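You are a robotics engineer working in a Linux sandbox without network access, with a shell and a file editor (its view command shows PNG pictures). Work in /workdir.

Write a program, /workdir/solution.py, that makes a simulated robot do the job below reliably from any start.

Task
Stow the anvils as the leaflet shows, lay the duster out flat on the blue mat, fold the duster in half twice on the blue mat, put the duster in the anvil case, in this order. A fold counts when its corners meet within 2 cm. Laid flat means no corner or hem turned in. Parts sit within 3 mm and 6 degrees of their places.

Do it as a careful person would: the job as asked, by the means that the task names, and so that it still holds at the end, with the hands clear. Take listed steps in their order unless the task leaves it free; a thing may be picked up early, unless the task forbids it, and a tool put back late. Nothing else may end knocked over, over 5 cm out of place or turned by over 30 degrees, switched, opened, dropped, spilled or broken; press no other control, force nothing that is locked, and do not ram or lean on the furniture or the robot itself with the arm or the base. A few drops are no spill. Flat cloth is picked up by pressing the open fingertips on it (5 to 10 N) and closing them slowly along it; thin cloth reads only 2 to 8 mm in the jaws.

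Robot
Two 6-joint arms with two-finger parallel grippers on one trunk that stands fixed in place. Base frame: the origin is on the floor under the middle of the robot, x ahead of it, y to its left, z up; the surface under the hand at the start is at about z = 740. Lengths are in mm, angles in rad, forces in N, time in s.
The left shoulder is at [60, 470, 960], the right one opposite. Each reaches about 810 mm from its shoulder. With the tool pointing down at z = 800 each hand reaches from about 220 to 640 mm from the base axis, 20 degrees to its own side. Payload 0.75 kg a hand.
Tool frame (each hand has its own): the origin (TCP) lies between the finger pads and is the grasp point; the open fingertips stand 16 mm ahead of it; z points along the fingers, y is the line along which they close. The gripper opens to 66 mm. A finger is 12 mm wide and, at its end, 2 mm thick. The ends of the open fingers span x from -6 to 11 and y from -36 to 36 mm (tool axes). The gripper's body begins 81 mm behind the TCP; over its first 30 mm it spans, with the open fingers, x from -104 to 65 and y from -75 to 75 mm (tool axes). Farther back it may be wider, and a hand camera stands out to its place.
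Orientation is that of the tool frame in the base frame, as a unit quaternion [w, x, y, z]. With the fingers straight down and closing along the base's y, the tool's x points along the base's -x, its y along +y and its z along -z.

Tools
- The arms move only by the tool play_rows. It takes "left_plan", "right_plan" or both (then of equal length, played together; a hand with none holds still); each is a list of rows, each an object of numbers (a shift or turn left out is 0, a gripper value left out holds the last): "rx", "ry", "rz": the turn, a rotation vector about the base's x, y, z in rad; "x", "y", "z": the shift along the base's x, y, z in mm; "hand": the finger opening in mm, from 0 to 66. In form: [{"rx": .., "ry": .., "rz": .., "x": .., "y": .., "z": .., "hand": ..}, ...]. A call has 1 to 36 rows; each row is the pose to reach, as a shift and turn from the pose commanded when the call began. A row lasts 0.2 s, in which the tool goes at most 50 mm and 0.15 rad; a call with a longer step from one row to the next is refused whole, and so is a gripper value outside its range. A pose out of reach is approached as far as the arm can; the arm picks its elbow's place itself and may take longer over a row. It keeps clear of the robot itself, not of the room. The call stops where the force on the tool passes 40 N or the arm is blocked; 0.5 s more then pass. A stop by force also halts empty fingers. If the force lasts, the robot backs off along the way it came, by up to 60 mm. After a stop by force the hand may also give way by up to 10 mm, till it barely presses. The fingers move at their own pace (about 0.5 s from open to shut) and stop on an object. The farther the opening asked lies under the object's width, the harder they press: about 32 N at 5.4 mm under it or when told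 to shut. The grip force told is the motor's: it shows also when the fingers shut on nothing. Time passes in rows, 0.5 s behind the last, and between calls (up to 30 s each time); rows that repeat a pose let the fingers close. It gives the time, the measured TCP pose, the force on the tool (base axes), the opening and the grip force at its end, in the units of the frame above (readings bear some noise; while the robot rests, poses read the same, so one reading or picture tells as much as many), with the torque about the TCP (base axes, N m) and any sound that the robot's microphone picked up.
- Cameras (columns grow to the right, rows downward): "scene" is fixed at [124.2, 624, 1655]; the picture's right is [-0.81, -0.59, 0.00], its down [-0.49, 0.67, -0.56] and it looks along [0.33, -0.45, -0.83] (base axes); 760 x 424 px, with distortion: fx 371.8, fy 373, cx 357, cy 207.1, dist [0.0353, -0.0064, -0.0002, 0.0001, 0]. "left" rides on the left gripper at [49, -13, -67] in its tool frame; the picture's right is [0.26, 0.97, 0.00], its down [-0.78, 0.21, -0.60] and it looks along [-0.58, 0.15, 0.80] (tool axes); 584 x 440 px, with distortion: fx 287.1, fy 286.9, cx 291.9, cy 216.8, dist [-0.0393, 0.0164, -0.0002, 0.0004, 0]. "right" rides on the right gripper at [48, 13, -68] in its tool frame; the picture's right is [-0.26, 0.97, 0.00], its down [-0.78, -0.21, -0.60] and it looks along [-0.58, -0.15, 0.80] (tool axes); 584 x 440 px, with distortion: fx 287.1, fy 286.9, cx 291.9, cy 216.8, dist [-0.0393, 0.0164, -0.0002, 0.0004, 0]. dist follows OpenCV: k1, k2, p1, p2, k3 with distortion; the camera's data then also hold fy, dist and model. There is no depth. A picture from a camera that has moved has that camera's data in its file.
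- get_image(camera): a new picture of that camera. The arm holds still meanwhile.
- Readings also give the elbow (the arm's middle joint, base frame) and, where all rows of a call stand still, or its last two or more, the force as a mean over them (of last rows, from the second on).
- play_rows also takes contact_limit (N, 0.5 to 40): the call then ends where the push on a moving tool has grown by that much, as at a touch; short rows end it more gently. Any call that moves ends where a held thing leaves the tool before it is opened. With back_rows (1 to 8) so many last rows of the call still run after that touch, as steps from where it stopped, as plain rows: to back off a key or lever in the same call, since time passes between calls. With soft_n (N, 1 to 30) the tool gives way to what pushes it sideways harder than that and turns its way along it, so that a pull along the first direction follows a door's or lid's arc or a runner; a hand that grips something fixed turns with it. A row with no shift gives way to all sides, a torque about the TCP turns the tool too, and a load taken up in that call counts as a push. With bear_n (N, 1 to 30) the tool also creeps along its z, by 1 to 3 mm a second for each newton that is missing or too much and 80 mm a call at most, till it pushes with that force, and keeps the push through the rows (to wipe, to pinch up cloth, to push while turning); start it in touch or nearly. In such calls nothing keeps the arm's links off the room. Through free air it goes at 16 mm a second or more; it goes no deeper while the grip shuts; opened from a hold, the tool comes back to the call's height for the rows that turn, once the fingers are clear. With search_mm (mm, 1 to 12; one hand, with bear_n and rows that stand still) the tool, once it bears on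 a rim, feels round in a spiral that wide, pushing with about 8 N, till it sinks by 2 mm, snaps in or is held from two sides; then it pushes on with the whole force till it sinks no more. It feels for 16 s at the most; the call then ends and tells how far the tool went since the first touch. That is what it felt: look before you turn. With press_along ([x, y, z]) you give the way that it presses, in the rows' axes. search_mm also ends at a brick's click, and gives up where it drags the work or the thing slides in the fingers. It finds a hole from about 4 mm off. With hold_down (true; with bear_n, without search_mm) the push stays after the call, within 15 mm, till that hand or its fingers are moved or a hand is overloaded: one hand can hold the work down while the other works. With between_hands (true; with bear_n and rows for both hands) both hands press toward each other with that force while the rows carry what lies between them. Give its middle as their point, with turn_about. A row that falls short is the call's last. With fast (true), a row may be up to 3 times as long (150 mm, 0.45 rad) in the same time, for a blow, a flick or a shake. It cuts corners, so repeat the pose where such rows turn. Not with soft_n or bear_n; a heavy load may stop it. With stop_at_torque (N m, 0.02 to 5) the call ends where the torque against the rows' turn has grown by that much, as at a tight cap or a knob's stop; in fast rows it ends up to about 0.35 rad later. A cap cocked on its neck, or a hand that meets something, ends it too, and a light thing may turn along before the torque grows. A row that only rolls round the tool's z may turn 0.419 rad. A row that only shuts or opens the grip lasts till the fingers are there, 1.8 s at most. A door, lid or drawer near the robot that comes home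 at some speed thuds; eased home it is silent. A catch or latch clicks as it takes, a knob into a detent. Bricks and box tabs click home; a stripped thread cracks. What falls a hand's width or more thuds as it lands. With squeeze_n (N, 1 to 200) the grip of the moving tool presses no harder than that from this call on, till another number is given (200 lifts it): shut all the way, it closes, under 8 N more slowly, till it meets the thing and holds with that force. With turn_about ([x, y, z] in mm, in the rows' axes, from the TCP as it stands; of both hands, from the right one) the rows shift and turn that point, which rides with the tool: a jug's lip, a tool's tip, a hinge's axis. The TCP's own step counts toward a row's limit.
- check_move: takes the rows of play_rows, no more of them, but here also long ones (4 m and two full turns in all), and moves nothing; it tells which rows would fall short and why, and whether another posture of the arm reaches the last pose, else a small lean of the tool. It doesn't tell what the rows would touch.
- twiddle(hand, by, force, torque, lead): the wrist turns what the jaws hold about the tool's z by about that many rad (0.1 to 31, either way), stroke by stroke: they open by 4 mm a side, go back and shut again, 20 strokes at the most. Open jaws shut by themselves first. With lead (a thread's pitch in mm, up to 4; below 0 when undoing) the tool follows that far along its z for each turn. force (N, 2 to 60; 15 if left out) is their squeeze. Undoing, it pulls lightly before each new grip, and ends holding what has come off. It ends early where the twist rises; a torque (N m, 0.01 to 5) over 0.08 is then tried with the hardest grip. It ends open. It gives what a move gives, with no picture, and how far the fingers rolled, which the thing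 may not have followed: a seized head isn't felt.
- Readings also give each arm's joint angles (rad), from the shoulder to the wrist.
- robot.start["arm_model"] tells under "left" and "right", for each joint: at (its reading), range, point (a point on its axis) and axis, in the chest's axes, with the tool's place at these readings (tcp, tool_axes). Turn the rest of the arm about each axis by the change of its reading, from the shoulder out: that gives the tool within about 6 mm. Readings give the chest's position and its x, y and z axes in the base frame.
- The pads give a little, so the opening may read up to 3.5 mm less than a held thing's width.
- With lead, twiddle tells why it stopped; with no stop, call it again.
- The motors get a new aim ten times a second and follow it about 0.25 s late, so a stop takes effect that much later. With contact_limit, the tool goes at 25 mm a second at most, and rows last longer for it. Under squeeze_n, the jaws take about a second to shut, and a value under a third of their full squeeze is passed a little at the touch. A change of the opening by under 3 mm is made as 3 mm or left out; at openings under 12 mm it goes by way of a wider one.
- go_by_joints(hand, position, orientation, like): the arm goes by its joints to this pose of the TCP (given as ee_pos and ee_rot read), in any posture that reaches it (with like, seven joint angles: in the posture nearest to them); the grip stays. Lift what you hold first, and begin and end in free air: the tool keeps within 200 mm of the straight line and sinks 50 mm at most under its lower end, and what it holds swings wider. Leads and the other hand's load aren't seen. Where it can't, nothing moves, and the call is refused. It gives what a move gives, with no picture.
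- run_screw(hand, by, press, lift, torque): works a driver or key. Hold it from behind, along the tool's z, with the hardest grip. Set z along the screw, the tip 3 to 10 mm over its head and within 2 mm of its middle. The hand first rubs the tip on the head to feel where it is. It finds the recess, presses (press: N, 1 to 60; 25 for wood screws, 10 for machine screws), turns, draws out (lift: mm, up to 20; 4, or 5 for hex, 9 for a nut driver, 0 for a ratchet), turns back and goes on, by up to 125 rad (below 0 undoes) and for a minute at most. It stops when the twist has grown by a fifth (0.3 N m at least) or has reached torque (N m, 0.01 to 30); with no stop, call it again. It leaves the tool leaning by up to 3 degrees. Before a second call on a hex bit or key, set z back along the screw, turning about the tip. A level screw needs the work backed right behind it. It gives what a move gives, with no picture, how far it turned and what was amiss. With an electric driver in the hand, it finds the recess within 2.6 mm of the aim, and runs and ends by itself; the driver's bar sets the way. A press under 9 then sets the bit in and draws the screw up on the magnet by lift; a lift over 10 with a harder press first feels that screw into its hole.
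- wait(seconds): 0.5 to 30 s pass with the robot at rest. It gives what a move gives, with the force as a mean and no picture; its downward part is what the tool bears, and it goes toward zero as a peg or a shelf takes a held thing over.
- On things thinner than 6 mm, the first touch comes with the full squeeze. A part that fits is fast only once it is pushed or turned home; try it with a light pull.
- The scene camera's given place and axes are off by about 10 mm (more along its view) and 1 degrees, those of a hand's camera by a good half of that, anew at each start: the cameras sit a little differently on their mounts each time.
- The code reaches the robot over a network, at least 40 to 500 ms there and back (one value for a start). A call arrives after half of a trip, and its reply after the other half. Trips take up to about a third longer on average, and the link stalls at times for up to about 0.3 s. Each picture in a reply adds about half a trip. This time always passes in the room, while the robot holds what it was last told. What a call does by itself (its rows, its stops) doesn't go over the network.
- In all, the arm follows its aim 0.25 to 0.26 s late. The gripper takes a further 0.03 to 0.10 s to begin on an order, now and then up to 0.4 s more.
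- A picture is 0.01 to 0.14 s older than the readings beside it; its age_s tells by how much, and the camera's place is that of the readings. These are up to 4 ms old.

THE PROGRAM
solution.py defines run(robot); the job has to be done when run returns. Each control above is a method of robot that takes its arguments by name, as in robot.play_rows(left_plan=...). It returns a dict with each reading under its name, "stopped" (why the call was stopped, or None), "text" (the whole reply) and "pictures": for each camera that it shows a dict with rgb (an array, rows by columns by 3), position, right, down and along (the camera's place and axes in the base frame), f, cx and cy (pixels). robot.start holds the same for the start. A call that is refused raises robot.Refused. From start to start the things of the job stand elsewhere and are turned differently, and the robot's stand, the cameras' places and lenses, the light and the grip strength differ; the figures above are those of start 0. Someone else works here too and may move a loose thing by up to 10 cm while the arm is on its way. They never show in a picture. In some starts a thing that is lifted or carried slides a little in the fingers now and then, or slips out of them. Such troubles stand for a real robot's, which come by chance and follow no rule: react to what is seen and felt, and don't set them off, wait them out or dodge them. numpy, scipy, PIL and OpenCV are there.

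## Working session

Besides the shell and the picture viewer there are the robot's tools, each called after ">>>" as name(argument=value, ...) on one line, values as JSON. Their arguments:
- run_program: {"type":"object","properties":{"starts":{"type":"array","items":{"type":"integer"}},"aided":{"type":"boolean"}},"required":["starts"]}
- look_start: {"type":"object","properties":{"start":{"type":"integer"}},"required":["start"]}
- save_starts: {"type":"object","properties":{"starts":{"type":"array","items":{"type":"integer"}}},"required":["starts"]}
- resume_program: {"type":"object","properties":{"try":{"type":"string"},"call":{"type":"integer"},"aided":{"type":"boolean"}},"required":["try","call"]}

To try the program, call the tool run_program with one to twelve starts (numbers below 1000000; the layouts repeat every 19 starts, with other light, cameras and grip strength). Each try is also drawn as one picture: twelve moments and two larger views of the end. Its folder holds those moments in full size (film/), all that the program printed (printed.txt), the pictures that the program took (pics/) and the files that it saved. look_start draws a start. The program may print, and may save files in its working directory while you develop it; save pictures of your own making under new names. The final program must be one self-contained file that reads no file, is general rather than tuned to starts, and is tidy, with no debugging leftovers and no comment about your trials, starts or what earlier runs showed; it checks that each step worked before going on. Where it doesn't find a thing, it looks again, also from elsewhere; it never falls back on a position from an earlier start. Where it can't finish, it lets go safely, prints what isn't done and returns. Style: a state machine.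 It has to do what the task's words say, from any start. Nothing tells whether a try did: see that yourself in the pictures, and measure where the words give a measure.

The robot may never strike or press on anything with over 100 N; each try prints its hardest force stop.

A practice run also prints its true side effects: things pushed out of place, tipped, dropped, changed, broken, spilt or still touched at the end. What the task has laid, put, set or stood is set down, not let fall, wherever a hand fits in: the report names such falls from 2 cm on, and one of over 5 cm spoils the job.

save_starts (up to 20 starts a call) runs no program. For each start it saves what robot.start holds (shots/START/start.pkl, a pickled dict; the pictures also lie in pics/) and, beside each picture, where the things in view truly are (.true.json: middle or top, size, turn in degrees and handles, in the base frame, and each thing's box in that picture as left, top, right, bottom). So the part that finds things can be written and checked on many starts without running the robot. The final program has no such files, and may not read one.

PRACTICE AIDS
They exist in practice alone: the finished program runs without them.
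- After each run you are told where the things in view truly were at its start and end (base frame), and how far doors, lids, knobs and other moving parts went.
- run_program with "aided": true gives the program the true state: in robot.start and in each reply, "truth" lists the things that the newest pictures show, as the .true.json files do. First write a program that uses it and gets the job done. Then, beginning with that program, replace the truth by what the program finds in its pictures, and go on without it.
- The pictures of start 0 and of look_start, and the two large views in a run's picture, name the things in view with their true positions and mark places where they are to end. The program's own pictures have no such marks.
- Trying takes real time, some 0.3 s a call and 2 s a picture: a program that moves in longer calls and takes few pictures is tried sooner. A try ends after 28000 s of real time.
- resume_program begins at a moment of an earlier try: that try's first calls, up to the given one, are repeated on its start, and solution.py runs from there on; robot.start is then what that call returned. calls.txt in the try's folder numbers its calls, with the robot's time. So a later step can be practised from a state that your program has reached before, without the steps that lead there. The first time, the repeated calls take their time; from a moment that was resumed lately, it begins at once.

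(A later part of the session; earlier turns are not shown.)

```bash
cd /workdir; ls; wc -l src/*; cat src/60_duster.py
```

```text
calls.py
crop.py
dev
final.sh
hang.py
lab
last.py
lastpics.py
lp.py
mk.sh
old
pics
runs
sc.py
shots
show.py
solution.py
src
start0
tf.sh
tmp
top.py
tr.sh
x.sh
zoom.py
   160 src/10_head.py
   265 src/20_view.py
    64 src/25_outline.py
   154 src/27_anvil.py
   292 src/30_arm.py
   232 src/40_rig.py
   327 src/50_anvilwork.py
   115 src/55_tow.py
   468 src/60_duster.py
    76 src/70_job.py
  2153 total
def pinch_hold(arm, point, across, facing, tilt=0.0):
    """A hold that closes along across, with both tips on the cloth, tilted as far as reach needs.

    Of the two ways to turn the hand it takes the one nearer to the heading facing.
    """
    yaw = facing + wrap(heading(across) + np.pi / 2 - facing, np.pi)
    options = [(each, 0.0) for each in np.arange(tilt, 34 * DEG, DEG)]
    options += [(34 * DEG, share) for share in np.linspace(0, 1, 21)]
    for each, share in options:
        axes = tool_axes(yaw + share * wrap(arm.bearing(point) - yaw), each)
        if arm.spare(point, axes) > 0:
            break
    return point, axes


def fold_line(firsts, seconds):
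    """A point on the line that best mirrors some corners onto others, and the way across it."""
    firsts, seconds = np.array(firsts), np.array(seconds)
    middle = (firsts + seconds).mean(axis=0) / 2

    def miss(across):
        return (length(firsts - 2 * np.outer((firsts - middle) @ across, across) - seconds) ** 2).sum()

    angles = heading((seconds - firsts).sum(axis=0)) + np.linspace(-0.1, 0.1, 81)
    return middle, min(map(toward, angles), key=miss)


class Bite:
    """A hold on an edge of several layers: one finger pins them, the other sweeps in over the mat."""

    def __init__(self, point, axes, outward, thickness):
        self.point, self.axes, self.thickness = point, axes, thickness
        self.outward = axes[:, 1] * np.sign(axes[:, 1] @ outward)

    def hold(self, gap, lead=0.0):
        gap = max(gap, 3)
        lean = turn(np.cross(UP, self.outward) * self.thickness / max(gap, 17))
        return self.point + self.outward * (gap - lead) - lean @ self.outward * gap / 2, lean @ self.axes


class Sweep(Bite):
    """A bite for which the wrist stays in place, so that the arm's friction doesn't change its press."""

    def __init__(self, point, axes, outward, thickness, span):
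        super().__init__(point, axes, outward, thickness)
        tip, self.axes = super().hold(span)
        self.wrist, self.span = tip - Arm.HAND * self.axes[:, 2], span

    def hold(self, gap, lead=0.0):
        angle = ((self.span - max(gap, 5)) / 2 + lead) / Arm.HAND
        axes = turn(angle * unit(np.cross(self.outward, self.axes[:, 2]))) @ self.axes
        return self.wrist + Arm.HAND * axes[:, 2] - UP * 22 * angle, axes


class DusterStates:
    """The states that lay out, fold and stow the duster. Each returns the next state."""

    STEPS = "laying the duster flat", "the first fold", "the second fold", "putting the duster in the case"

    def __init__(self, rig, then):
        self.rig, self.then = rig, then
        self.left, self.right = (rig.arms[side] for side in SIDES)
        self.places = rig.calibration
        mat = self.places.mat
        # Off the robot's middle, where one arm can reach past the other.
        self.goal = np.array([mat[0] - 47, np.copysign(np.clip(abs(mat[1]), 70, 82), mat[1]), 0.0])
        self.towing = Towing(self.places, self.goal)
        self.middle = to_base(mat, (-20, -MAT_HALF - 60, MAT_TOP))
        self.outline = None
        self.stage = self.check_flat
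        self.smoothed = []
        self.towed_from, self.slack = self.middle, 0.0
        self.holds = {}

    # Looking.

    def survey(self, z=MAT_TOP + 1, height=313.0):
        """Look at the duster from as many places as it takes to see all of its outline."""
        arm, other = (self.left, self.right) if self.middle[1] > -30 else (self.right, self.left)
        self.rig.park(other)
        outline, targets = Outline(self.places.mat, z), [self.middle]
        elsewhere = [to_base(self.places.mat, (0, y, z)) for y in (-300, 0, 150 * arm.sign)]
        for _ in range(6):
            point = at_height(targets[-1] + (-0.39 * height, 10 * arm.sign, 0), MAT_TOP + height)
            point[:2] = np.clip(point[0], 270, 480), arm.sign * max(arm.sign * point[1], -40)
            self.rig.reach({arm: (point, tool_axes(-0.26 * arm.sign, -0.06))}, OPEN)
            outline.add(self.rig.look(arm))
            unseen = outline.points[outline.hidden] if outline.area > 4000 else np.array(elsewhere)
            if not len(unseen):
                break
            targets.append(unseen[cdist(unseen, targets).min(axis=1).argmax()])
        if outline.area < 4000:
            raise GiveUp("the duster is nowhere to be seen")
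        self.outline, self.middle = outline, outline.middle()
        return outline.corners()

    def glance(self, arm, z=MAT_TOP + 1):
        """The part of the outline that a hand sees from just above its hold."""
        outline = Outline(self.places.mat, z).add(self.rig.look(arm))
        if outline.area < 1000:
            raise Hitch("the duster is not under the hand")
        return outline

    def place(self):
        """The open duster's x, y and yaw, from its left hem."""
        far, near = self.outline.corners()[:2]
        along = level(far - near)
        return np.r_[((far + near) / 2 + np.cross(along, UP) * CLOTH / 2)[:2], heading(along)]

    # Moving.

    def nearer_arm(self, point):
        return min((self.left, self.right), key=lambda arm: arm.distance(point))

    def stroke(self, arm, start, end, force=4.5, step=10.0):
        """Slide the top layer under the shut fingertips; the hand is led on by as much as it trails."""
        start, shift = at_height(start, MAT_TOP), at_height(end - start, 0)
        homeward = (arm.distance(start) - arm.distance(end)) / length(shift)
        holds = {arm: (start, tool_axes(arm.bearing(start) - 0.3 * arm.sign, np.sign(homeward) * 6 * DEG))}
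        self.rig.park(self.left if arm is self.right else self.right)
        self.rig.reach(moved(holds, UP * 50), 0)
        # An arm that draws back loses some of its press to its joints' friction.
        self.rig.touch(holds, force + 3.5 * max(homeward, 0))
        end, led, lack = arm.tip() + shift, holds, shift
        for _ in range(3):
            self.rig.carry(led, moved(led, lack), step=step)
            led, lack = moved(led, lack), at_height(end - arm.tip(), 0)
            if length(lack) < step / 3:
                break
        self.rig.lift(moved(holds, shift + UP * 50), step=20)

    def pinch(self, holds, lift):
        """Press the open fingertips on the cloth, shut and lift them; harder where they get nothing."""
        rig, gap = self.rig, max(arm.gap for arm in holds)
        self.holds = empty = holds
        for force in (5.0, 7.5, 10.0):
            with suppress(Slip):
                rig.touch(empty, force)
                rig.grip(empty, [0, 0])
                if not self.empty_holds():
                    rig.lift(moved(holds, lift))
            empty = self.empty_holds()
            if not empty:
                return moved(holds, lift)
            rig.grip(empty, [gap])
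        raise Hitch("the fingers get no hold on the duster")

    def gather(self, bites, force, creep):
        """Press down on bites, by arm, and shut the fingers so that the inner ones stay put.

        The mat's friction holds a hand back, so it is led by as much as it is found to trail.
        """
        rig, gap = self.rig, max(arm.gap for arm in bites)
        self.holds = {arm: bite.hold(gap) for arm, bite in bites.items()}
        rig.touch(self.holds, force)
        leads, presses = dict.fromkeys(bites, 5.0), {arm: arm.press for arm in bites}
        for rows in (1, *[2] * 9):
            gaps = [each * (each > 9) for each in gap - 4 * np.arange(1, rows + 1)]
            try:
                self.work_fingers(bites, gaps, leads)
                gap = gaps[-1]
            except Slip:
                gap = max(arm.gap for arm in bites)
            if not gap:
                break
            for arm, bite in bites.items():
                leads[arm] += 0.8 * (arm.tip() - bite.hold(arm.gap, creep)[0]) @ bite.outward
                arm.press = presses[arm]
        rig.wait(0.5)
        self.take_hold({arm: bite.hold(0) for arm, bite in bites.items()})

    def work_fingers(self, bites, gaps, leads):
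        poses = {arm: [arm.tip_pose(*bites[arm].hold(gap, leads[arm])) for gap in gaps] for arm in bites}
        self.rig.follow(poses, gaps)

    def unroll(self, holds, way):
        """Open the fingers only toward a way, so that the gathered cloth springs out that way."""
        bites = {arm: Bite(*hold, way, 0.0) for arm, hold in holds.items()}
        self.holds = {}
        self.work_fingers(bites, [16, 24, 32, 40], Counter())
        self.rig.rise(bites, 45)

    def spread(self, point, way, width):
        """Pin the cloth with one finger, and with the other brush down the hem that lies along a way."""
        arm = self.nearer_arm(point)
        _, axes = pinch_hold(arm, point + 24 * way, way, -np.pi / 2 * arm.sign)
        bite = Bite(point, axes, way, V.get('brush', 0.5))
        self.rig.park(self.left if arm is self.right else self.right)
        self.rig.reach(moved({arm: bite.hold(12)}, UP * 42), 12)
        self.rig.touch({arm: bite.hold(12)}, 3.0)
        self.work_fingers({arm: bite}, np.linspace(18, width, 7), {arm: -5.0})
        self.rig.rise([arm], 70)

    def empty_holds(self):
        return {arm: hold for arm, hold in self.holds.items() if arm.gap < 0.8 or arm.squeeze < 1.5}

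    def take_hold(self, holds):
        self.holds = holds
        for arm in holds:
            arm.press = 0.0
        self.check_hold()

    def check_hold(self):
        if self.empty_holds():
            raise Hitch("the fingers hold no cloth")

    def release(self, gap=40.0):
        arms, self.holds = list(self.holds), {}
        self.rig.grip(arms, [gap])
        self.rig.rise(arms, 60)

    def drape(self, start, end, way):
        """Lift the held line till both halves hang, and sweep it along a way down to a point."""
        first, second = (point for point, _ in start.values())
        swing = turn(UP * wrap(heading(way) + np.pi / 2 - heading(first - second), np.pi))

        def stage(back, height):
            shift = at_height(end, MAT_TOP + height) - way * back - swing @ (first + second) / 2
            return self.rig.apart({arm: (swing @ start[arm][0] + shift, swing @ start[arm][1]) for arm in start})

        stages = [stage(*each) for each in ((165, 146), (135, 116), (85, 72), (35, 30), (0, 9))]
        self.rig.carry(start, self.rig.apart(moved(start, UP * (MAT_TOP + 140 - first[2]))), stages[0])
        self.rig.wait(1.0)
        self.check_hold()
        self.rig.carry(*stages, step=12)
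        self.middle = at_height(end - way * CLOTH / 4, MAT_TOP)
        self.release()

    def let_go(self):
        """Lay back what is held after a hitch; returns the state to go on with."""
        holds, self.holds = self.holds, {}
        with suppress(Hitch):
            if any(arm.gap > 0.8 and arm.tip()[2] > MAT_TOP + 8 for arm in holds):
                now = {arm: (arm.tip(), arm.pose()[1]) for arm in holds}
                clear = moved(now, UP * max(WALL_TOP + 14 - min(arm.tip()[2] for arm in holds), 0))
                self.rig.carry(now, clear, moved(holds, UP * 48), moved(holds, UP * 8), step=12)
        with suppress(Hitch):
            if holds:
                self.rig.grip(holds, [40])
        for arm in sorted((self.left, self.right), key=lambda arm: -arm.tip()[0]):
            if arm.tip()[2] < WALL_TOP + 20:
                self.rig.rise([arm], 60)
        return self.stage

    def undone(self):
        stages = self.check_flat, self.check_first_fold, self.check_second_fold, self.check_stowed
        return self.STEPS[stages.index(self.stage) :]

    # Laying it flat.

    def lift_corner(self):
        """Carry the near left corner over the mat's edge, so that the hem follows at a slant."""
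        arm, (far, near) = self.right, self.outline.corners()[:2]
        along = level(far - near)
        inward = unit(along + np.cross(along, UP))
        shift = (75 - to_own(self.places.mat, near)[1] - MAT_HALF) * np.array([-0.4, 1, 0])
        shift[0] = max(shift[0], -160 - to_own(self.places.mat, near)[0])

        def hold(corner):
            point = at_height(corner + 20 * inward + 14 * along, BENCH + 1)
            return {arm: pinch_hold(arm, point, along, arm.bearing(point))}

        self.rig.reach(moved(hold(near), UP * 60), 36)
        holds = hold(self.glance(arm).corner(-inward))
        lifted = self.pinch(holds, np.array([0, 10, 40]))
        path = 0.6 * shift + UP * 40, shift + UP * 8
        self.rig.carry(lifted, *(moved(holds, by) for by in path), step=10)
        self.holds = {}
        # Opened under pressure, the fingers draw the pinched ridge flat again.
        self.rig.touch(moved(holds, shift + UP), 5.0)
        self.rig.grip(holds, [14, 20, 26, 32, 38, 42])
        self.rig.rise(holds, 60)
        self.middle = self.middle + shift / 2
        return self.check_flat

    def ready_to_fold(self):
        """Whether the duster lies all on the mat, where both hands can take it squarely."""
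        place, inside = self.place(), self.places.mat_depth(self.outline.corners()).min()
        if inside < 1 or length(place[:2] - self.goal[:2]) > 35 or abs(place[2]) > 7 * DEG:
            return False
        holds, room = self.plan_first_fold()
        return room > 2.5 and all(abs(axes[:, 1] @ toward(place[2])) < 5 * DEG for _, axes in holds.values())

    def check_flat(self):
        corners = self.survey()
        short = CLOTH - length(corners[:2] - corners[2:]).min() / np.sqrt(2)
        on_bench = to_own(self.places.mat, corners)[:, 1].min() > BENCH_RIGHT + 20
        if on_bench and short > min(8 + 0.7 * len(self.smoothed), 11.5) and self.plan_smoothing():
            return self.smooth_duster
        return self.fold_once if short < 11.5 and self.ready_to_fold() else self.tow_duster

    def tow_duster(self):
        place = self.place()
        stroke = self.towing.first_stroke(place, self.outline)
        if stroke is None:
            return self.lift_corner
        arm, start, end = stroke
        # The cloth stretches before it follows, so a stroke is longer after one that left it in place.
        stayed = length(self.middle - self.towed_from) < 4
        self.slack = min(self.slack + 8, 24) if stayed else 6.0 * (length(end - start) < 15)
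        self.towed_from = self.middle
        self.stroke(arm, start, end + self.slack * unit(end - start), 4.5 + 2 * stayed)
        self.middle = at_height(place + 0.8 * (end - start), MAT_TOP)
        return self.check_flat

    def plan_smoothing(self):
        """A corner by which to draw out the shorter diagonal, and the stroke; not the last one again."""
        corners, options = self.outline.corners(), []
        shorter = length(corners[:2] - corners[2:]).argmin()
        for index, arm in product({shorter, shorter + 2} - set(self.smoothed[-1:]), self.rig.arms.values()):
            span = corners[index] - corners[index - 2]
            start = corners[index] - 26 * level(span)
            end = start + level(span) * min(1.5 * (CLOTH * np.sqrt(2) - length(span)) + 12, 90)
            inside = self.places.mat_depth(np.array([start, end])).min()
            if inside > 5 and arm.distance(end) < np.clip(arm.distance(start), 600, 700):
                options.append((inside - arm.distance(end), index, (arm, start, end)))
        return options and max(options, key=lambda option: option[0])[1:]

    def smooth_duster(self):
        corner, stroke = self.plan_smoothing()
        self.smoothed.append(corner)
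        self.stroke(*stroke, step=7)
        return self.check_flat

    # Folding it.

    def plan_first_fold(self):
        """Holds on both ends of the duster's middle line, the far one first, and how much room they leave."""
        far_left, near_left, near_right, far_right = self.outline.corners()
        near, far = (self.right, self.left) if self.goal[1] > 0 else (self.left, self.right)
        middle, across = fold_line([far_right, near_right], [far_left, near_left])
        along, middle = np.cross(across, UP), at_height(middle, MAT_TOP)
        far_hold = pinch_hold(far, middle + 124 * along + (far is self.left) * across, across, 0.0)
        point, options = middle - 122 * along + 2 * near.sign * across, []
        for tilt in np.arange(8, 33, 3) * DEG:
            holds = {far: far_hold, near: pinch_hold(near, point, across, 0.0, tilt)}
            readings = self.rig.readings(holds)
            points, radii = near.body(readings[near], 36)
            to_platform = (box_distance(points, *PLATFORM) - radii).min()
            options.append((holds, min(self.rig.room(readings, 4.0, as_read=True) - 32, 1.3 * to_platform)))
        return max(options, key=lambda option: option[1])

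    def fold_once(self):
        holds, _ = self.plan_first_fold()
        far = next(iter(holds))
        self.rig.reach(moved(holds, UP * 60), 36)
        if not 8 < self.glance(far).depth(holds[far][0]) < 40:
            raise Hitch("the duster has moved")
        # The crease goes where both hands reach it, with room for the left hand beside the case.
        y = 0.0 if self.goal[1] > 0 else 0.55 * self.places.mat[1] - 52
        self.stage = self.check_first_fold
        self.drape(self.pinch(holds, UP * 40), np.array([self.goal[0] + 6, y, 0]), toward(-np.pi / 2))
        return self.stage

    def crease(self):
        """The x, y and yaw of the middle of the first crease."""
        ahead = toward(self.outline.yaw())
        near, far = (self.outline.edge(self.middle + by * ahead, np.cross(ahead, UP)) for by in (-80, 80))
        return np.r_[(near + far)[:2] / 2, heading(far - near)]

    def check_first_fold(self):
        self.survey(MAT_TOP + 2)
        if self.outline.area > 0.8 * CLOTH**2:
            self.stage = self.check_flat
            return self.stage
        if not self.outline.fits(CLOTH, CLOTH / 2):
            raise GiveUp("the first fold has gone wrong")
        return self.fold_twice

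    def fold_twice(self):
        """Take both layers of the near end, beside its crease and its hem, and lay it on the far end."""
        rig, crease, deep, gap = self.rig, self.crease(), 35, 43
        ahead, side = toward(crease[2]), toward(crease[2] + np.pi / 2)
        lanes = {self.right: to_base(crease, (0, 21, 0)), self.left: to_base(crease, (0, 118, 0))}
        spots = {arm: self.outline.edge(lane, -ahead) for arm, lane in lanes.items()}

        def bite(arm, edge):
            point = at_height(edge + deep * ahead, MAT_TOP)
            return Bite(*pinch_hold(arm, point, ahead, -np.pi / 2 * arm.sign, 33 * DEG), -ahead, 1.4)

        rig.reach(moved({arm: bite(arm, spot).hold(gap) for arm, spot in spots.items()}, UP * 45), gap)
        edges = {arm: self.glance(arm).edge(spot, -ahead) for arm, spot in spots.items()}
        if max(length(edges[arm] - spots[arm]) for arm in spots) > 12:
            raise Hitch("the duster has moved")
        bites = {arm: bite(arm, edge) for arm, edge in edges.items()}
        self.gather(bites, 3.8, creep=2.5)

        travel = (CLOTH - 2 * deep - 4) * ahead + 3 * side
        # A hand that has to lean out to reach twists its hold, which shifts the corners.
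        leans = {arm: np.clip(-arm.spare(each.point + travel, each.axes) / 40, 0, 1) for arm, each in bites.items()}
        travel = travel - 7 * leans[self.left] * side - 7 * leans[self.right] * ahead

        def stage(share, height):
            shifts = {self.right: share * travel + UP * height, self.left: share * travel + UP * height - 6 * side}
            return rig.apart({arm: (each.point + shifts[arm], each.axes) for arm, each in bites.items()})

        stages = [stage(*each) for each in ((0.1, 33), (0.28, 72), (0.52, 88), (0.74, 68), (0.92, 30), (1, 13))]
        rig.lift(stages[0])
        self.check_hold()
        rig.carry(*stages, step=13)
        landed = rig.settle(stages[-1])
        self.check_hold()
        self.middle = self.middle + ahead * CLOTH / 4
        self.stage = self.check_second_fold
        self.unroll(landed, ahead)
        self.spread(stage(1, 3)[self.left][0] - 16 * ahead, ahead, 60)
        return self.stage

    def check_second_fold(self):
        self.middle[1] = max(self.middle[1], -25)
        self.survey(MAT_TOP + 6, 190)
        if self.outline.area > 0.42 * CLOTH**2:
            self.stage = self.check_first_fold
            return self.stage
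        if not self.outline.fits(CLOTH / 2, CLOTH / 2):
            raise GiveUp("the second fold has gone wrong")
        self.stage = self.check_stowed
        return self.stow_duster

    # Putting it away.

    def stow_duster(self):
        """Take all four layers by their open left edge, and draw the duster over the case's wall."""
        arm, rig, case = self.left, self.rig, self.places.case
        ahead, deep = toward(self.outline.yaw()), V.get('deep', 40)
        outward, gap = np.cross(UP, ahead), deep + 10
        edge = self.outline.edge(self.middle + V.get('lane', 20) * ahead, outward)
        _, axes = pinch_hold(arm, edge + 10 * outward, -outward, 0.0)
        inner, outer = self.places.surface(edge + np.outer([-deep - 25, 15], outward))
        if abs(inner - outer) > 3 or to_own(case, edge)[1] > 70:
            raise GiveUp("the duster is caught on the case's wall")

        def bite(edge):
            if V.get('old', 0):
                return Bite(at_height(edge - deep * outward, inner + 1), axes, outward, 5.0)
            return Sweep(at_height(edge - deep * outward, inner + 1), axes, outward, V.get('thick', 5.0), gap)

        rig.park(self.right)
        rig.reach(moved({arm: bite(edge).hold(gap)}, UP * 45), gap)
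        closer = self.glance(arm, inner + 6).edge(edge, outward)
        if length(closer - edge) > 15:
            raise Hitch("the duster has moved")
        self.gather({arm: bite(closer)}, V.get('press', 5.5), creep=1.0)
        lifted = moved(self.holds, UP * 40)
        rig.carry(self.holds, lifted, step=12)
        self.check_hold()

        axes = tool_axes(case[2], 12 * DEG)
        start, over = to_own(case, closer)[1] - deep, WALL_TOP + 14
        path = [(min(start + 35, -125), over), (-60, over), (-5, WALL_TOP), (72 - deep, FELT_TOP + 10)]
        bites = [Bite(to_base(case, (-19, y, z)), axes, outward, 4.0) for y, z in path if y > start]
        rig.carry(lifted, *({arm: each.hold(0)} for each in bites), step=12)
        self.check_hold()
        self.middle = to_base(case, (-37, 0, FELT_TOP))
        self.holds = {}
        self.work_fingers({arm: bites[-1]}, [14, 22, 30, 38], Counter())
        rig.rise([arm], 50)
        self.spread(to_base(case, (-5, 20, FELT_TOP + 3)), toward(case[2] + 60 * DEG), 56)
        return self.stage

    def check_stowed(self):
        self.survey(FELT_TOP + 6, 190)
        if not self.outline.fits(CLOTH / 2, CLOTH / 2):
            raise GiveUp("the duster has come unfolded")
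        inside = box_distance(to_own(self.places.case, self.outline.points), *TRAY).max() < 5
        return self.then if inside else self.stow_duster
```

```bash
cd /workdir; cat src/70_job.py; cat src/10_head.py; cat final.sh; cat mk.sh
```

```text
# ---------------------------------------------------------------- the job


class Job:
    """The state machine. A state is a method that does one step and returns the next state."""

    MOST_VISITS, MOST_HITCHES = 40, 12

    def __init__(self, robot):
        self.robot, self.rig = robot, Rig(robot)
        self.part = None

    def get_bearings(self):
        """Find the mat and the case, and learn the arms' errors by looking at them."""
        rig, places = self.rig, self.rig.calibration
        left, right = rig.arms.values()

        def overview(arm, y):
            point = np.array([330, y, 1100])
            rig.take_aim(arm, arm.solve(point, tool_axes(-0.4 * arm.sign, -0.2)))
            view = rig.picture(arm.side)
            places.fit_mount(arm.side, view)
            return view

        for side in SIDES:
            places.fit_mount(side, View(self.robot.start["pictures"][side]))
        from_right = overview(right, -240)
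        for y in (220, 100, 340):
            if places.begin(left.side, overview(left, y)):
                break
        else:
            raise GiveUp("the mat and the case are nowhere to be seen")
        places.update(right.side, from_right)
        for arm in (right, left):
            low = np.array([450, places.mat[1] * 0.3 + 120 * arm.sign, 920])
            rig.go({arm: arm.solve(low, tool_axes(-0.1 * arm.sign, 0.15))})
            rig.look(arm)
            rig.park(right)
        self.part = AnvilStates(rig, then=self.turn_to_duster)
        return self.part.find_anvil

    def turn_to_duster(self):
        self.part = DusterStates(self.rig, then=None)
        return self.part.check_flat

    def run(self):
        state, visits, hitches = self.get_bearings, Counter(), 0
        try:
            while state:
                visits[state] += 1
                if visits[state] > self.MOST_VISITS:
                    raise GiveUp(f"the step {state.__name__} doesn't succeed")
                try:
                    state = state()
                except (Hitch, self.robot.Refused) as hitch:
                    print(f"Hitch in {state.__name__}: {hitch}")
                    hitches += 1
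                    if hitches > self.MOST_HITCHES or not self.part:
                        raise GiveUp(hitch) from hitch
                    state = self.part.let_go
        except GiveUp as reason:
            self.give_up(reason)
        for arm in self.rig.arms.values():
            with suppress(Hitch, self.robot.Refused):
                self.rig.park(arm)

    def give_up(self, reason):
        undone = self.part.undone() if self.part else ["stowing the anvils", *DusterStates.STEPS]
        print(f"Stopped: {reason}. Not done: {', '.join(undone)}.")
        if self.part:
            with suppress(GiveUp, Hitch, self.robot.Refused):
                self.part.let_go()


def run(robot):
    Job(robot).run()
"""Stow four anvils in their case, lay the duster flat, fold it twice and put it in the case.

The job is a state machine (class Job). Under it lie:
  View         one picture of a hand camera, with its colours sorted into classes
  Outline      the duster's outline from above, pieced together from views
  Anvil        an anvil's shape at a pose, which can be fitted to the edges in a view
  Arm          kinematics of one arm, with its errors, sag and friction
  Calibration  a Kalman filter for the arms' errors and the places of mat and case
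  Rig          moving and looking
Lengths are in mm, angles in rad, forces in N; places are in the base frame.
"""

from collections import Counter
from contextlib import suppress
from functools import cached_property
from itertools import product

import cv2
import numpy as np
from scipy import ndimage
from scipy.spatial.distance import cdist
from scipy.spatial.transform import Rotation

SIDES = ("left", "right")
DEG = np.pi / 180
UP = np.array([0.0, 0.0, 1.0])
ORIGIN = (np.zeros(3), np.eye(3))

# The gripper, in its tool frame.
OPEN = 66.0
TIP = np.array([4.0, 0.0, 16.0])
GRIPPER_BOXES = (
    ((-35, -54, -135), (35, 54, -78)),
    ((-104, -22, -135), (-35, 22, -96)),
    ((33, -28, -92), (65, 28, -60)),
    ((-30, -30, -215), (30, 30, -135)),
)
PLATFORM = ((-300, -700, 0), (200, 700, 830))

# The bench and the things on it. The case's own x runs from its front wall to its holes.
BENCH = 740.0
MAT_HALF = 200.0
MAT_TOP = BENCH + 2.0
CASE_BACK, CASE_HALF = 138.0, 104.0
CASE_WALL = 8.0
BLOCK_FRONT = 58.0
BLOCK_TOP = BENCH + 40.0
WALL_TOP = BENCH + 36.0
FELT_TOP = BENCH + 8.0
HOLE_X, HOLE_RADIUS = 100.0, 9.8
HOLE_Y = {"flat": 75.0, "vee": 22.0, "ball": -28.0, "spot": -76.0}
CASE_BOXES = (
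    ((-CASE_BACK, -CASE_HALF, 0), (CASE_WALL - CASE_BACK, CASE_HALF, WALL_TOP)),
    ((-CASE_BACK, -CASE_HALF, 0), (CASE_BACK, CASE_WALL - CASE_HALF, WALL_TOP)),
    ((-CASE_BACK, CASE_HALF - CASE_WALL, 0), (CASE_BACK, CASE_HALF, WALL_TOP)),
    ((BLOCK_FRONT, -CASE_HALF, 0), (CASE_BACK, CASE_HALF, BLOCK_TOP)),
)
TRAY = ((CASE_WALL - CASE_BACK, CASE_WALL - CASE_HALF, 0), (BLOCK_FRONT, CASE_HALF - CASE_WALL, WALL_TOP))
SHANK, SHANK_RADIUS, VEE_HALF = 24.0, 9.0, 11.7
CLOTH = 283.0
# The bench's front edge and right end, from the middle of the mat.
BENCH_FRONT, BENCH_RIGHT = -230.0, -452.0

# Colour classes of a picture, as bits.
PALE, BLUE, WOOD, FELT, YELLOW, DARK, LIT = 1, 2, 4, 8, 16, 32, 64


class GiveUp(Exception):
    """The job can't be finished."""


class Hitch(Exception):
    """A step went wrong, and can be tried again after letting go and looking."""


class Slip(Hitch):
    """A held thing has left the fingers."""


# ---------------------------------------------------------------- geometry


def turn(vector):
    """The rotation matrix of a rotation vector."""
    return cv2.Rodrigues(np.asarray(vector, float))[0]


def turn_of(matrix):
    """The rotation vector of a rotation matrix."""
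    return Rotation.from_matrix(matrix).as_rotvec()


def unit(vector):
    return vector / (np.linalg.norm(vector, axis=-1, keepdims=True) + 1e-12)


def length(vector):
    return np.linalg.norm(vector, axis=-1)


def heading(vector):
    return float(np.arctan2(vector[1], vector[0]))


def toward(angle):
    return np.array([np.cos(angle), np.sin(angle), 0.0])


def wrap(angle, period=2 * np.pi):
    return (angle + period / 2) % period - period / 2


def at_height(point, z):
    return np.array([point[0], point[1], z], float)


def level(vector):
    """A vector's level direction."""
    return unit(at_height(vector, 0))


def moved(holds, shift):
    """Poses, by arm, all shifted alike."""
    return {arm: (point + shift, axes) for arm, (point, axes) in holds.items()}


def tool_axes(yaw, tilt=0.0):
    """Fingers down, swung out by tilt toward the heading yaw, and closing across it."""
    return turn(UP * yaw) @ turn([0, -tilt, 0]) @ np.diag([-1.0, 1.0, -1.0])


def between(start, end, share):
    """The pose at a share of the way from one pose to another."""
    axes = turn(turn_of(end[1] @ start[1].T) * share) @ start[1]
    return start[0] + (end[0] - start[0]) * share, axes


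def rows_between(start, end, shift, angle):
    """How many rows of at most this shift and angle lead from one pose to another."""
    return max(length(end[0] - start[0]) / shift, length(turn_of(end[1] @ start[1].T)) / angle)


def box_points(low, high, step=18.0):
    spans = [np.linspace(*ends, 2 + int((ends[1] - ends[0]) / step)) for ends in zip(low, high)]
    return np.reshape(np.meshgrid(*spans), (3, -1)).T


def box_distance(points, low, high):
    return length(points - np.clip(points, low, high))


def to_base(place, points):
    """Points of a thing's own frame in the base frame; place is its x, y and yaw."""
    return np.asarray(points, float) @ turn(UP * place[2]).T + at_height(place, 0)


def to_own(place, points):
    return (np.asarray(points, float) - at_height(place, 0)) @ turn(UP * place[2])


#!/bin/bash
# clean build: no dev harness, defaults inlined
cd /workdir; cat src/*.py | sed -E "s/V\.get\('[a-z]+', ([-0-9.]+)\)/\1/g; s/\+ -([0-9])/- \1/g" > solution.py; python -c "import solution"; grep -n "V\.get" solution.py; python -m pyflakes solution.py 2>/dev/null
#!/bin/bash
cd /workdir; cat src/*.py dev/rec.py "$@" > solution.py
```

```bash
cd /workdir; diff tmp/src_066/60_duster.py src/60_duster.py; sed -n '/def stow_duster/,/def check_stowed/p' tmp/src_060/60_duster.py
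```

```text
40a41,54
> class Sweep(Bite):
>     """A bite for which the wrist stays in place, so that the arm's friction doesn't change its press."""
> 
>     def __init__(self, point, axes, outward, thickness, span):
>         super().__init__(point, axes, outward, thickness)
>         tip, self.axes = super().hold(span)
>         self.wrist, self.span = tip - Arm.HAND * self.axes[:, 2], span
> 
>     def hold(self, gap, lead=0.0):
>         angle = ((self.span - max(gap, 5)) / 2 + lead) / Arm.HAND
>         axes = turn(angle * unit(np.cross(self.outward, self.axes[:, 2]))) @ self.axes
>         return self.wrist + Arm.HAND * axes[:, 2] - UP * 22 * angle, axes
> 
> 
52c66
<         self.goal = np.array([mat[0] - 47, np.copysign(np.clip(abs(mat[1]), 70, 90), mat[1]), 0.0])
---
>         self.goal = np.array([mat[0] - 47, np.copysign(np.clip(abs(mat[1]), 70, 82), mat[1]), 0.0])
57a72
>         self.towed_from, self.slack = self.middle, 0.0
103,104c118,119
<         trailing = -6 * DEG if arm.distance(end) > arm.distance(start) else 6 * DEG
<         holds = {arm: (start, tool_axes(arm.bearing(start) - 0.3 * arm.sign, trailing))}
---
>         homeward = (arm.distance(start) - arm.distance(end)) / length(shift)
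>         holds = {arm: (start, tool_axes(arm.bearing(start) - 0.3 * arm.sign, np.sign(homeward) * 6 * DEG))}
107c122,123
<         self.rig.touch(holds, force)
---
>         # An arm that draws back loses some of its press to its joints' friction.
>         self.rig.touch(holds, force + 3.5 * max(homeward, 0))
167c183
<     def spread(self, point, way):
---
>     def spread(self, point, way, width):
171c187
<         bite = Bite(point, axes, way, V.get('brush', -3.0))
---
>         bite = Bite(point, axes, way, V.get('brush', 0.5))
175c191
<         self.work_fingers({arm: bite}, [18, 24, 30, 37, 45, 53, 60], {arm: -5.0})
---
>         self.work_fingers({arm: bite}, np.linspace(18, width, 7), {arm: -5.0})
259a276,283
>     def ready_to_fold(self):
>         """Whether the duster lies all on the mat, where both hands can take it squarely."""
>         place, inside = self.place(), self.places.mat_depth(self.outline.corners()).min()
>         if inside < 1 or length(place[:2] - self.goal[:2]) > 35 or abs(place[2]) > 7 * DEG:
>             return False
>         holds, room = self.plan_first_fold()
>         return room > 2.5 and all(abs(axes[:, 1] @ toward(place[2])) < 5 * DEG for _, axes in holds.values())
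> 
261,264c285
<         corners, place = self.survey(), self.place()
<         off = (place[:2] - self.goal[:2]) * (1, np.sign(self.goal[1]))
<         there = length(off) < 18 and off[0] - off[1] < 14 and abs(place[2]) < 4 * DEG
<         there &= self.places.mat_depth(corners).min() > 0
---
>         corners = self.survey()
269c290
<         return self.fold_once if there and short < 11.5 else self.tow_duster
---
>         return self.fold_once if short < 11.5 and self.ready_to_fold() else self.tow_duster
277,278c298,302
<         slack = 6.0 * (length(end - start) < 15)
<         self.stroke(arm, start, end + slack * unit(end - start))
---
>         # The cloth stretches before it follows, so a stroke is longer after one that left it in place.
>         stayed = length(self.middle - self.towed_from) < 4
>         self.slack = min(self.slack + 8, 24) if stayed else 6.0 * (length(end - start) < 15)
>         self.towed_from = self.middle
>         self.stroke(arm, start, end + self.slack * unit(end - start), 4.5 + 2 * stayed)
303c327,328
<     def fold_once(self):
---
>     def plan_first_fold(self):
>         """Holds on both ends of the duster's middle line, the far one first, and how much room they leave."""
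308,311c333,337
<         holds = {far: pinch_hold(far, middle + 124 * along, across, 0.0)}
< 
<         def ease(hold):
<             readings = self.rig.readings(holds | {near: hold})
---
>         far_hold = pinch_hold(far, middle + 124 * along + (far is self.left) * across, across, 0.0)
>         point, options = middle - 122 * along + 2 * near.sign * across, []
>         for tilt in np.arange(8, 33, 3) * DEG:
>             holds = {far: far_hold, near: pinch_hold(near, point, across, 0.0, tilt)}
>             readings = self.rig.readings(holds)
314c340,341
<             return min(self.rig.room(readings, 4.0, as_read=True) - 32, 1.3 * to_platform)
---
>             options.append((holds, min(self.rig.room(readings, 4.0, as_read=True) - 32, 1.3 * to_platform)))
>         return max(options, key=lambda option: option[1])
316,318c343,345
<         tilts = np.arange(8, 33, 3) * DEG
<         point = middle - 122 * along - across
<         holds[near] = max((pinch_hold(near, point, across, 0.0, tilt) for tilt in tilts), key=ease)
---
>     def fold_once(self):
>         holds, _ = self.plan_first_fold()
>         far = next(iter(holds))
322c349,350
<         y = min(-65 if self.goal[1] < 0 else 0, self.places.mat[1] - 22)
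---
>         # The crease goes where both hands reach it, with room for the left hand beside the case.
>         y = 0.0 if self.goal[1] > 0 else 0.55 * self.places.mat[1] - 52
358c386
<         self.gather(bites, V.get('force', 3.8), creep=2.5)
---
>         self.gather(bites, 3.8, creep=2.5)
360c388
<         travel = (CLOTH - 2 * deep + V.get('past', -4)) * ahead + 3 * side
---
>         travel = (CLOTH - 2 * deep - 4) * ahead + 3 * side
378c406
<         self.spread(stage(1, 3)[self.left][0] - 16 * ahead, ahead)
---
>         self.spread(stage(1, 3)[self.left][0] - 16 * ahead, ahead, 60)
390c418
<         return self.stow_corner if V.get('corner', 0) else self.stow_duster
---
>         return self.stow_duster
397,401c425,429
<         ahead, deep, gap = toward(self.outline.yaw()), V.get('deep', 40), V.get('wide', 50)
<         outward = np.cross(UP, ahead)
<         edge = self.outline.edge(self.middle + V.get('lane', 22) * ahead, outward)
<         _, axes = pinch_hold(arm, edge - (deep - 10) * outward, -outward, 0.0)
<         inner, outer = self.places.surface(edge + np.outer([-deep - 25, gap - deep + 5], outward))
---
>         ahead, deep = toward(self.outline.yaw()), V.get('deep', 40)
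>         outward, gap = np.cross(UP, ahead), deep + 10
>         edge = self.outline.edge(self.middle + V.get('lane', 20) * ahead, outward)
>         _, axes = pinch_hold(arm, edge + 10 * outward, -outward, 0.0)
>         inner, outer = self.places.surface(edge + np.outer([-deep - 25, 15], outward))
406c434,436
<             return Bite(at_height(edge - deep * outward, inner + 1), axes, outward, V.get('thick', 6.0))
---
>             if V.get('old', 0):
>                 return Bite(at_height(edge - deep * outward, inner + 1), axes, outward, 5.0)
>             return Sweep(at_height(edge - deep * outward, inner + 1), axes, outward, V.get('thick', 5.0), gap)
413c443,446
<         self.gather({arm: bite(closer)}, V.get('press', 5.5), creep=V.get('creep', 1.0))
---
>         self.gather({arm: bite(closer)}, V.get('press', 5.5), creep=1.0)
>         lifted = moved(self.holds, UP * 40)
>         rig.carry(self.holds, lifted, step=12)
>         self.check_hold()
417,422c450,453
<         path = [(min(start + 35, -125), over), (-60, over), (-5, WALL_TOP), (76 - deep, FELT_TOP + 10)]
<         bites = [Bite(to_base(case, (-17, y, z)), axes, outward, 4.0) for y, z in path if y > start]
<         stages = [self.holds, moved(self.holds, UP * 20 + 6 * outward), *({arm: each.hold(0)} for each in bites)]
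<         for leg in (stages[:2], stages[1:]):
<             rig.carry(*leg, step=12)
<             self.check_hold()
---
>         path = [(min(start + 35, -125), over), (-60, over), (-5, WALL_TOP), (72 - deep, FELT_TOP + 10)]
>         bites = [Bite(to_base(case, (-19, y, z)), axes, outward, 4.0) for y, z in path if y > start]
>         rig.carry(lifted, *({arm: each.hold(0)} for each in bites), step=12)
>         self.check_hold()
426,453c457,458
<         rig.rise([arm], 90)
<         return self.stage
< 
<     def stow_corner(self):
<         """Lift the duster by all four corners, and draw it into the case along its diagonal."""
<         arm, rig, case = self.left, self.rig, self.places.case
<         ahead, outward, side = (toward(self.outline.yaw() + angle * DEG) for angle in (0, 45, 90))
<         inside, deep, gap = self.middle + 45 * outward, V.get('deep', 52), 60
<         corner = self.outline.edge(inside, ahead) + self.outline.edge(inside, side) - inside
<         point = at_height(corner - deep * outward, MAT_TOP + 1)
<         bite = Bite(*pinch_hold(arm, point, outward, 0.0), outward, V.get('thick', 6.0))
<         rig.park(self.right)
<         rig.reach(moved({arm: bite.hold(gap)}, UP * 45), gap)
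<         if length(self.glance(arm, MAT_TOP + 6).corner(outward) - corner) > 25:
<             raise Hitch("the duster has moved")
<         self.gather({arm: bite}, V.get('press', 5.5), creep=0.0)
< 
<         way = toward(case[2] + 45 * DEG)
<         end = to_base(case, (-37, 0, FELT_TOP + 10)) + (102 - deep) * way
<         last = Bite(end, tool_axes(case[2] - 45 * DEG, 5 * DEG), way, 4.0)
<         rising = [moved(self.holds, UP * z - back * outward) for back, z in ((0, 0), (0, 25), (15, 85), (50, 140), (80, 178))]
<         laying = [moved({arm: last.hold(0)}, UP * z - back * way) for back, z in ((240, 158), (160, 134), (100, 102), (45, 54), (0, 0))]
<         for leg in (rising[:2], rising[1:] + laying[:1], laying):
<             rig.carry(*leg, step=12)
<             self.check_hold()
<         self.middle, self.holds = to_base(case, (-37, 0, FELT_TOP)), {}
<         self.work_fingers({arm: last}, [14, 22, 30, 38, 46], Counter())
<         rig.rise([arm], 90)
---
>         rig.rise([arm], 50)
>         self.spread(to_base(case, (-5, 20, FELT_TOP + 3)), toward(case[2] + 60 * DEG), 56)
    def stow_duster(self):
        """Gather the closed left edge against one finger, and draw the duster over the case's wall."""
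        arm, rig, case = self.left, self.rig, self.places.case
        yaw, deep, gap = self.outline.yaw(), V.get('deep', 38), V.get('wide', 50)
        outward = toward(yaw + np.pi / 2)
        edge = self.outline.edge(self.middle, outward)
        _, axes = pinch_hold(arm, edge - (deep - 10) * outward, -outward, 0.0)

        def bite(edge):
            return Bite(at_height(edge - deep * outward, MAT_TOP + 1), axes, outward, 5.0)

        rig.park(self.right)
        rig.reach(moved({arm: bite(edge).hold(gap)}, UP * 60), gap)
        closer = self.glance(arm, MAT_TOP + 7).edge(edge, outward)
        if length(closer - edge) > 15:
            raise Hitch("the duster has moved")
        self.gather({arm: bite(closer)}, V.get('press', 3.5), creep=-1.5)

        axes = tool_axes(case[2], 12 * DEG)
        start, over = to_own(case, closer)[1] - deep, WALL_TOP + 14
        path = [(start + 35, over), (-60, over), (-5, WALL_TOP), (79 - deep, FELT_TOP + 10)]
        bites = [Bite(to_base(case, (-33, y, z)), axes, outward, 5.0) for y, z in path]
        stages = [{arm: each.hold(0)} for each in bites]
        rig.carry(self.holds, moved(self.holds, UP * 20 + 6 * outward), *stages[:2], step=12)
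        self.check_hold()
        rig.carry(*stages[1:], step=12)
        gaps = [14, 20, 26, 32]
        rig.follow({arm: [arm.tip_pose(*bites[-1].hold(gap)) for gap in gaps]}, gaps)
        self.holds, self.stage = {}, self.check_stowed
        rig.rise([arm], 90)
        return self.stage

    def check_stowed(self):
```

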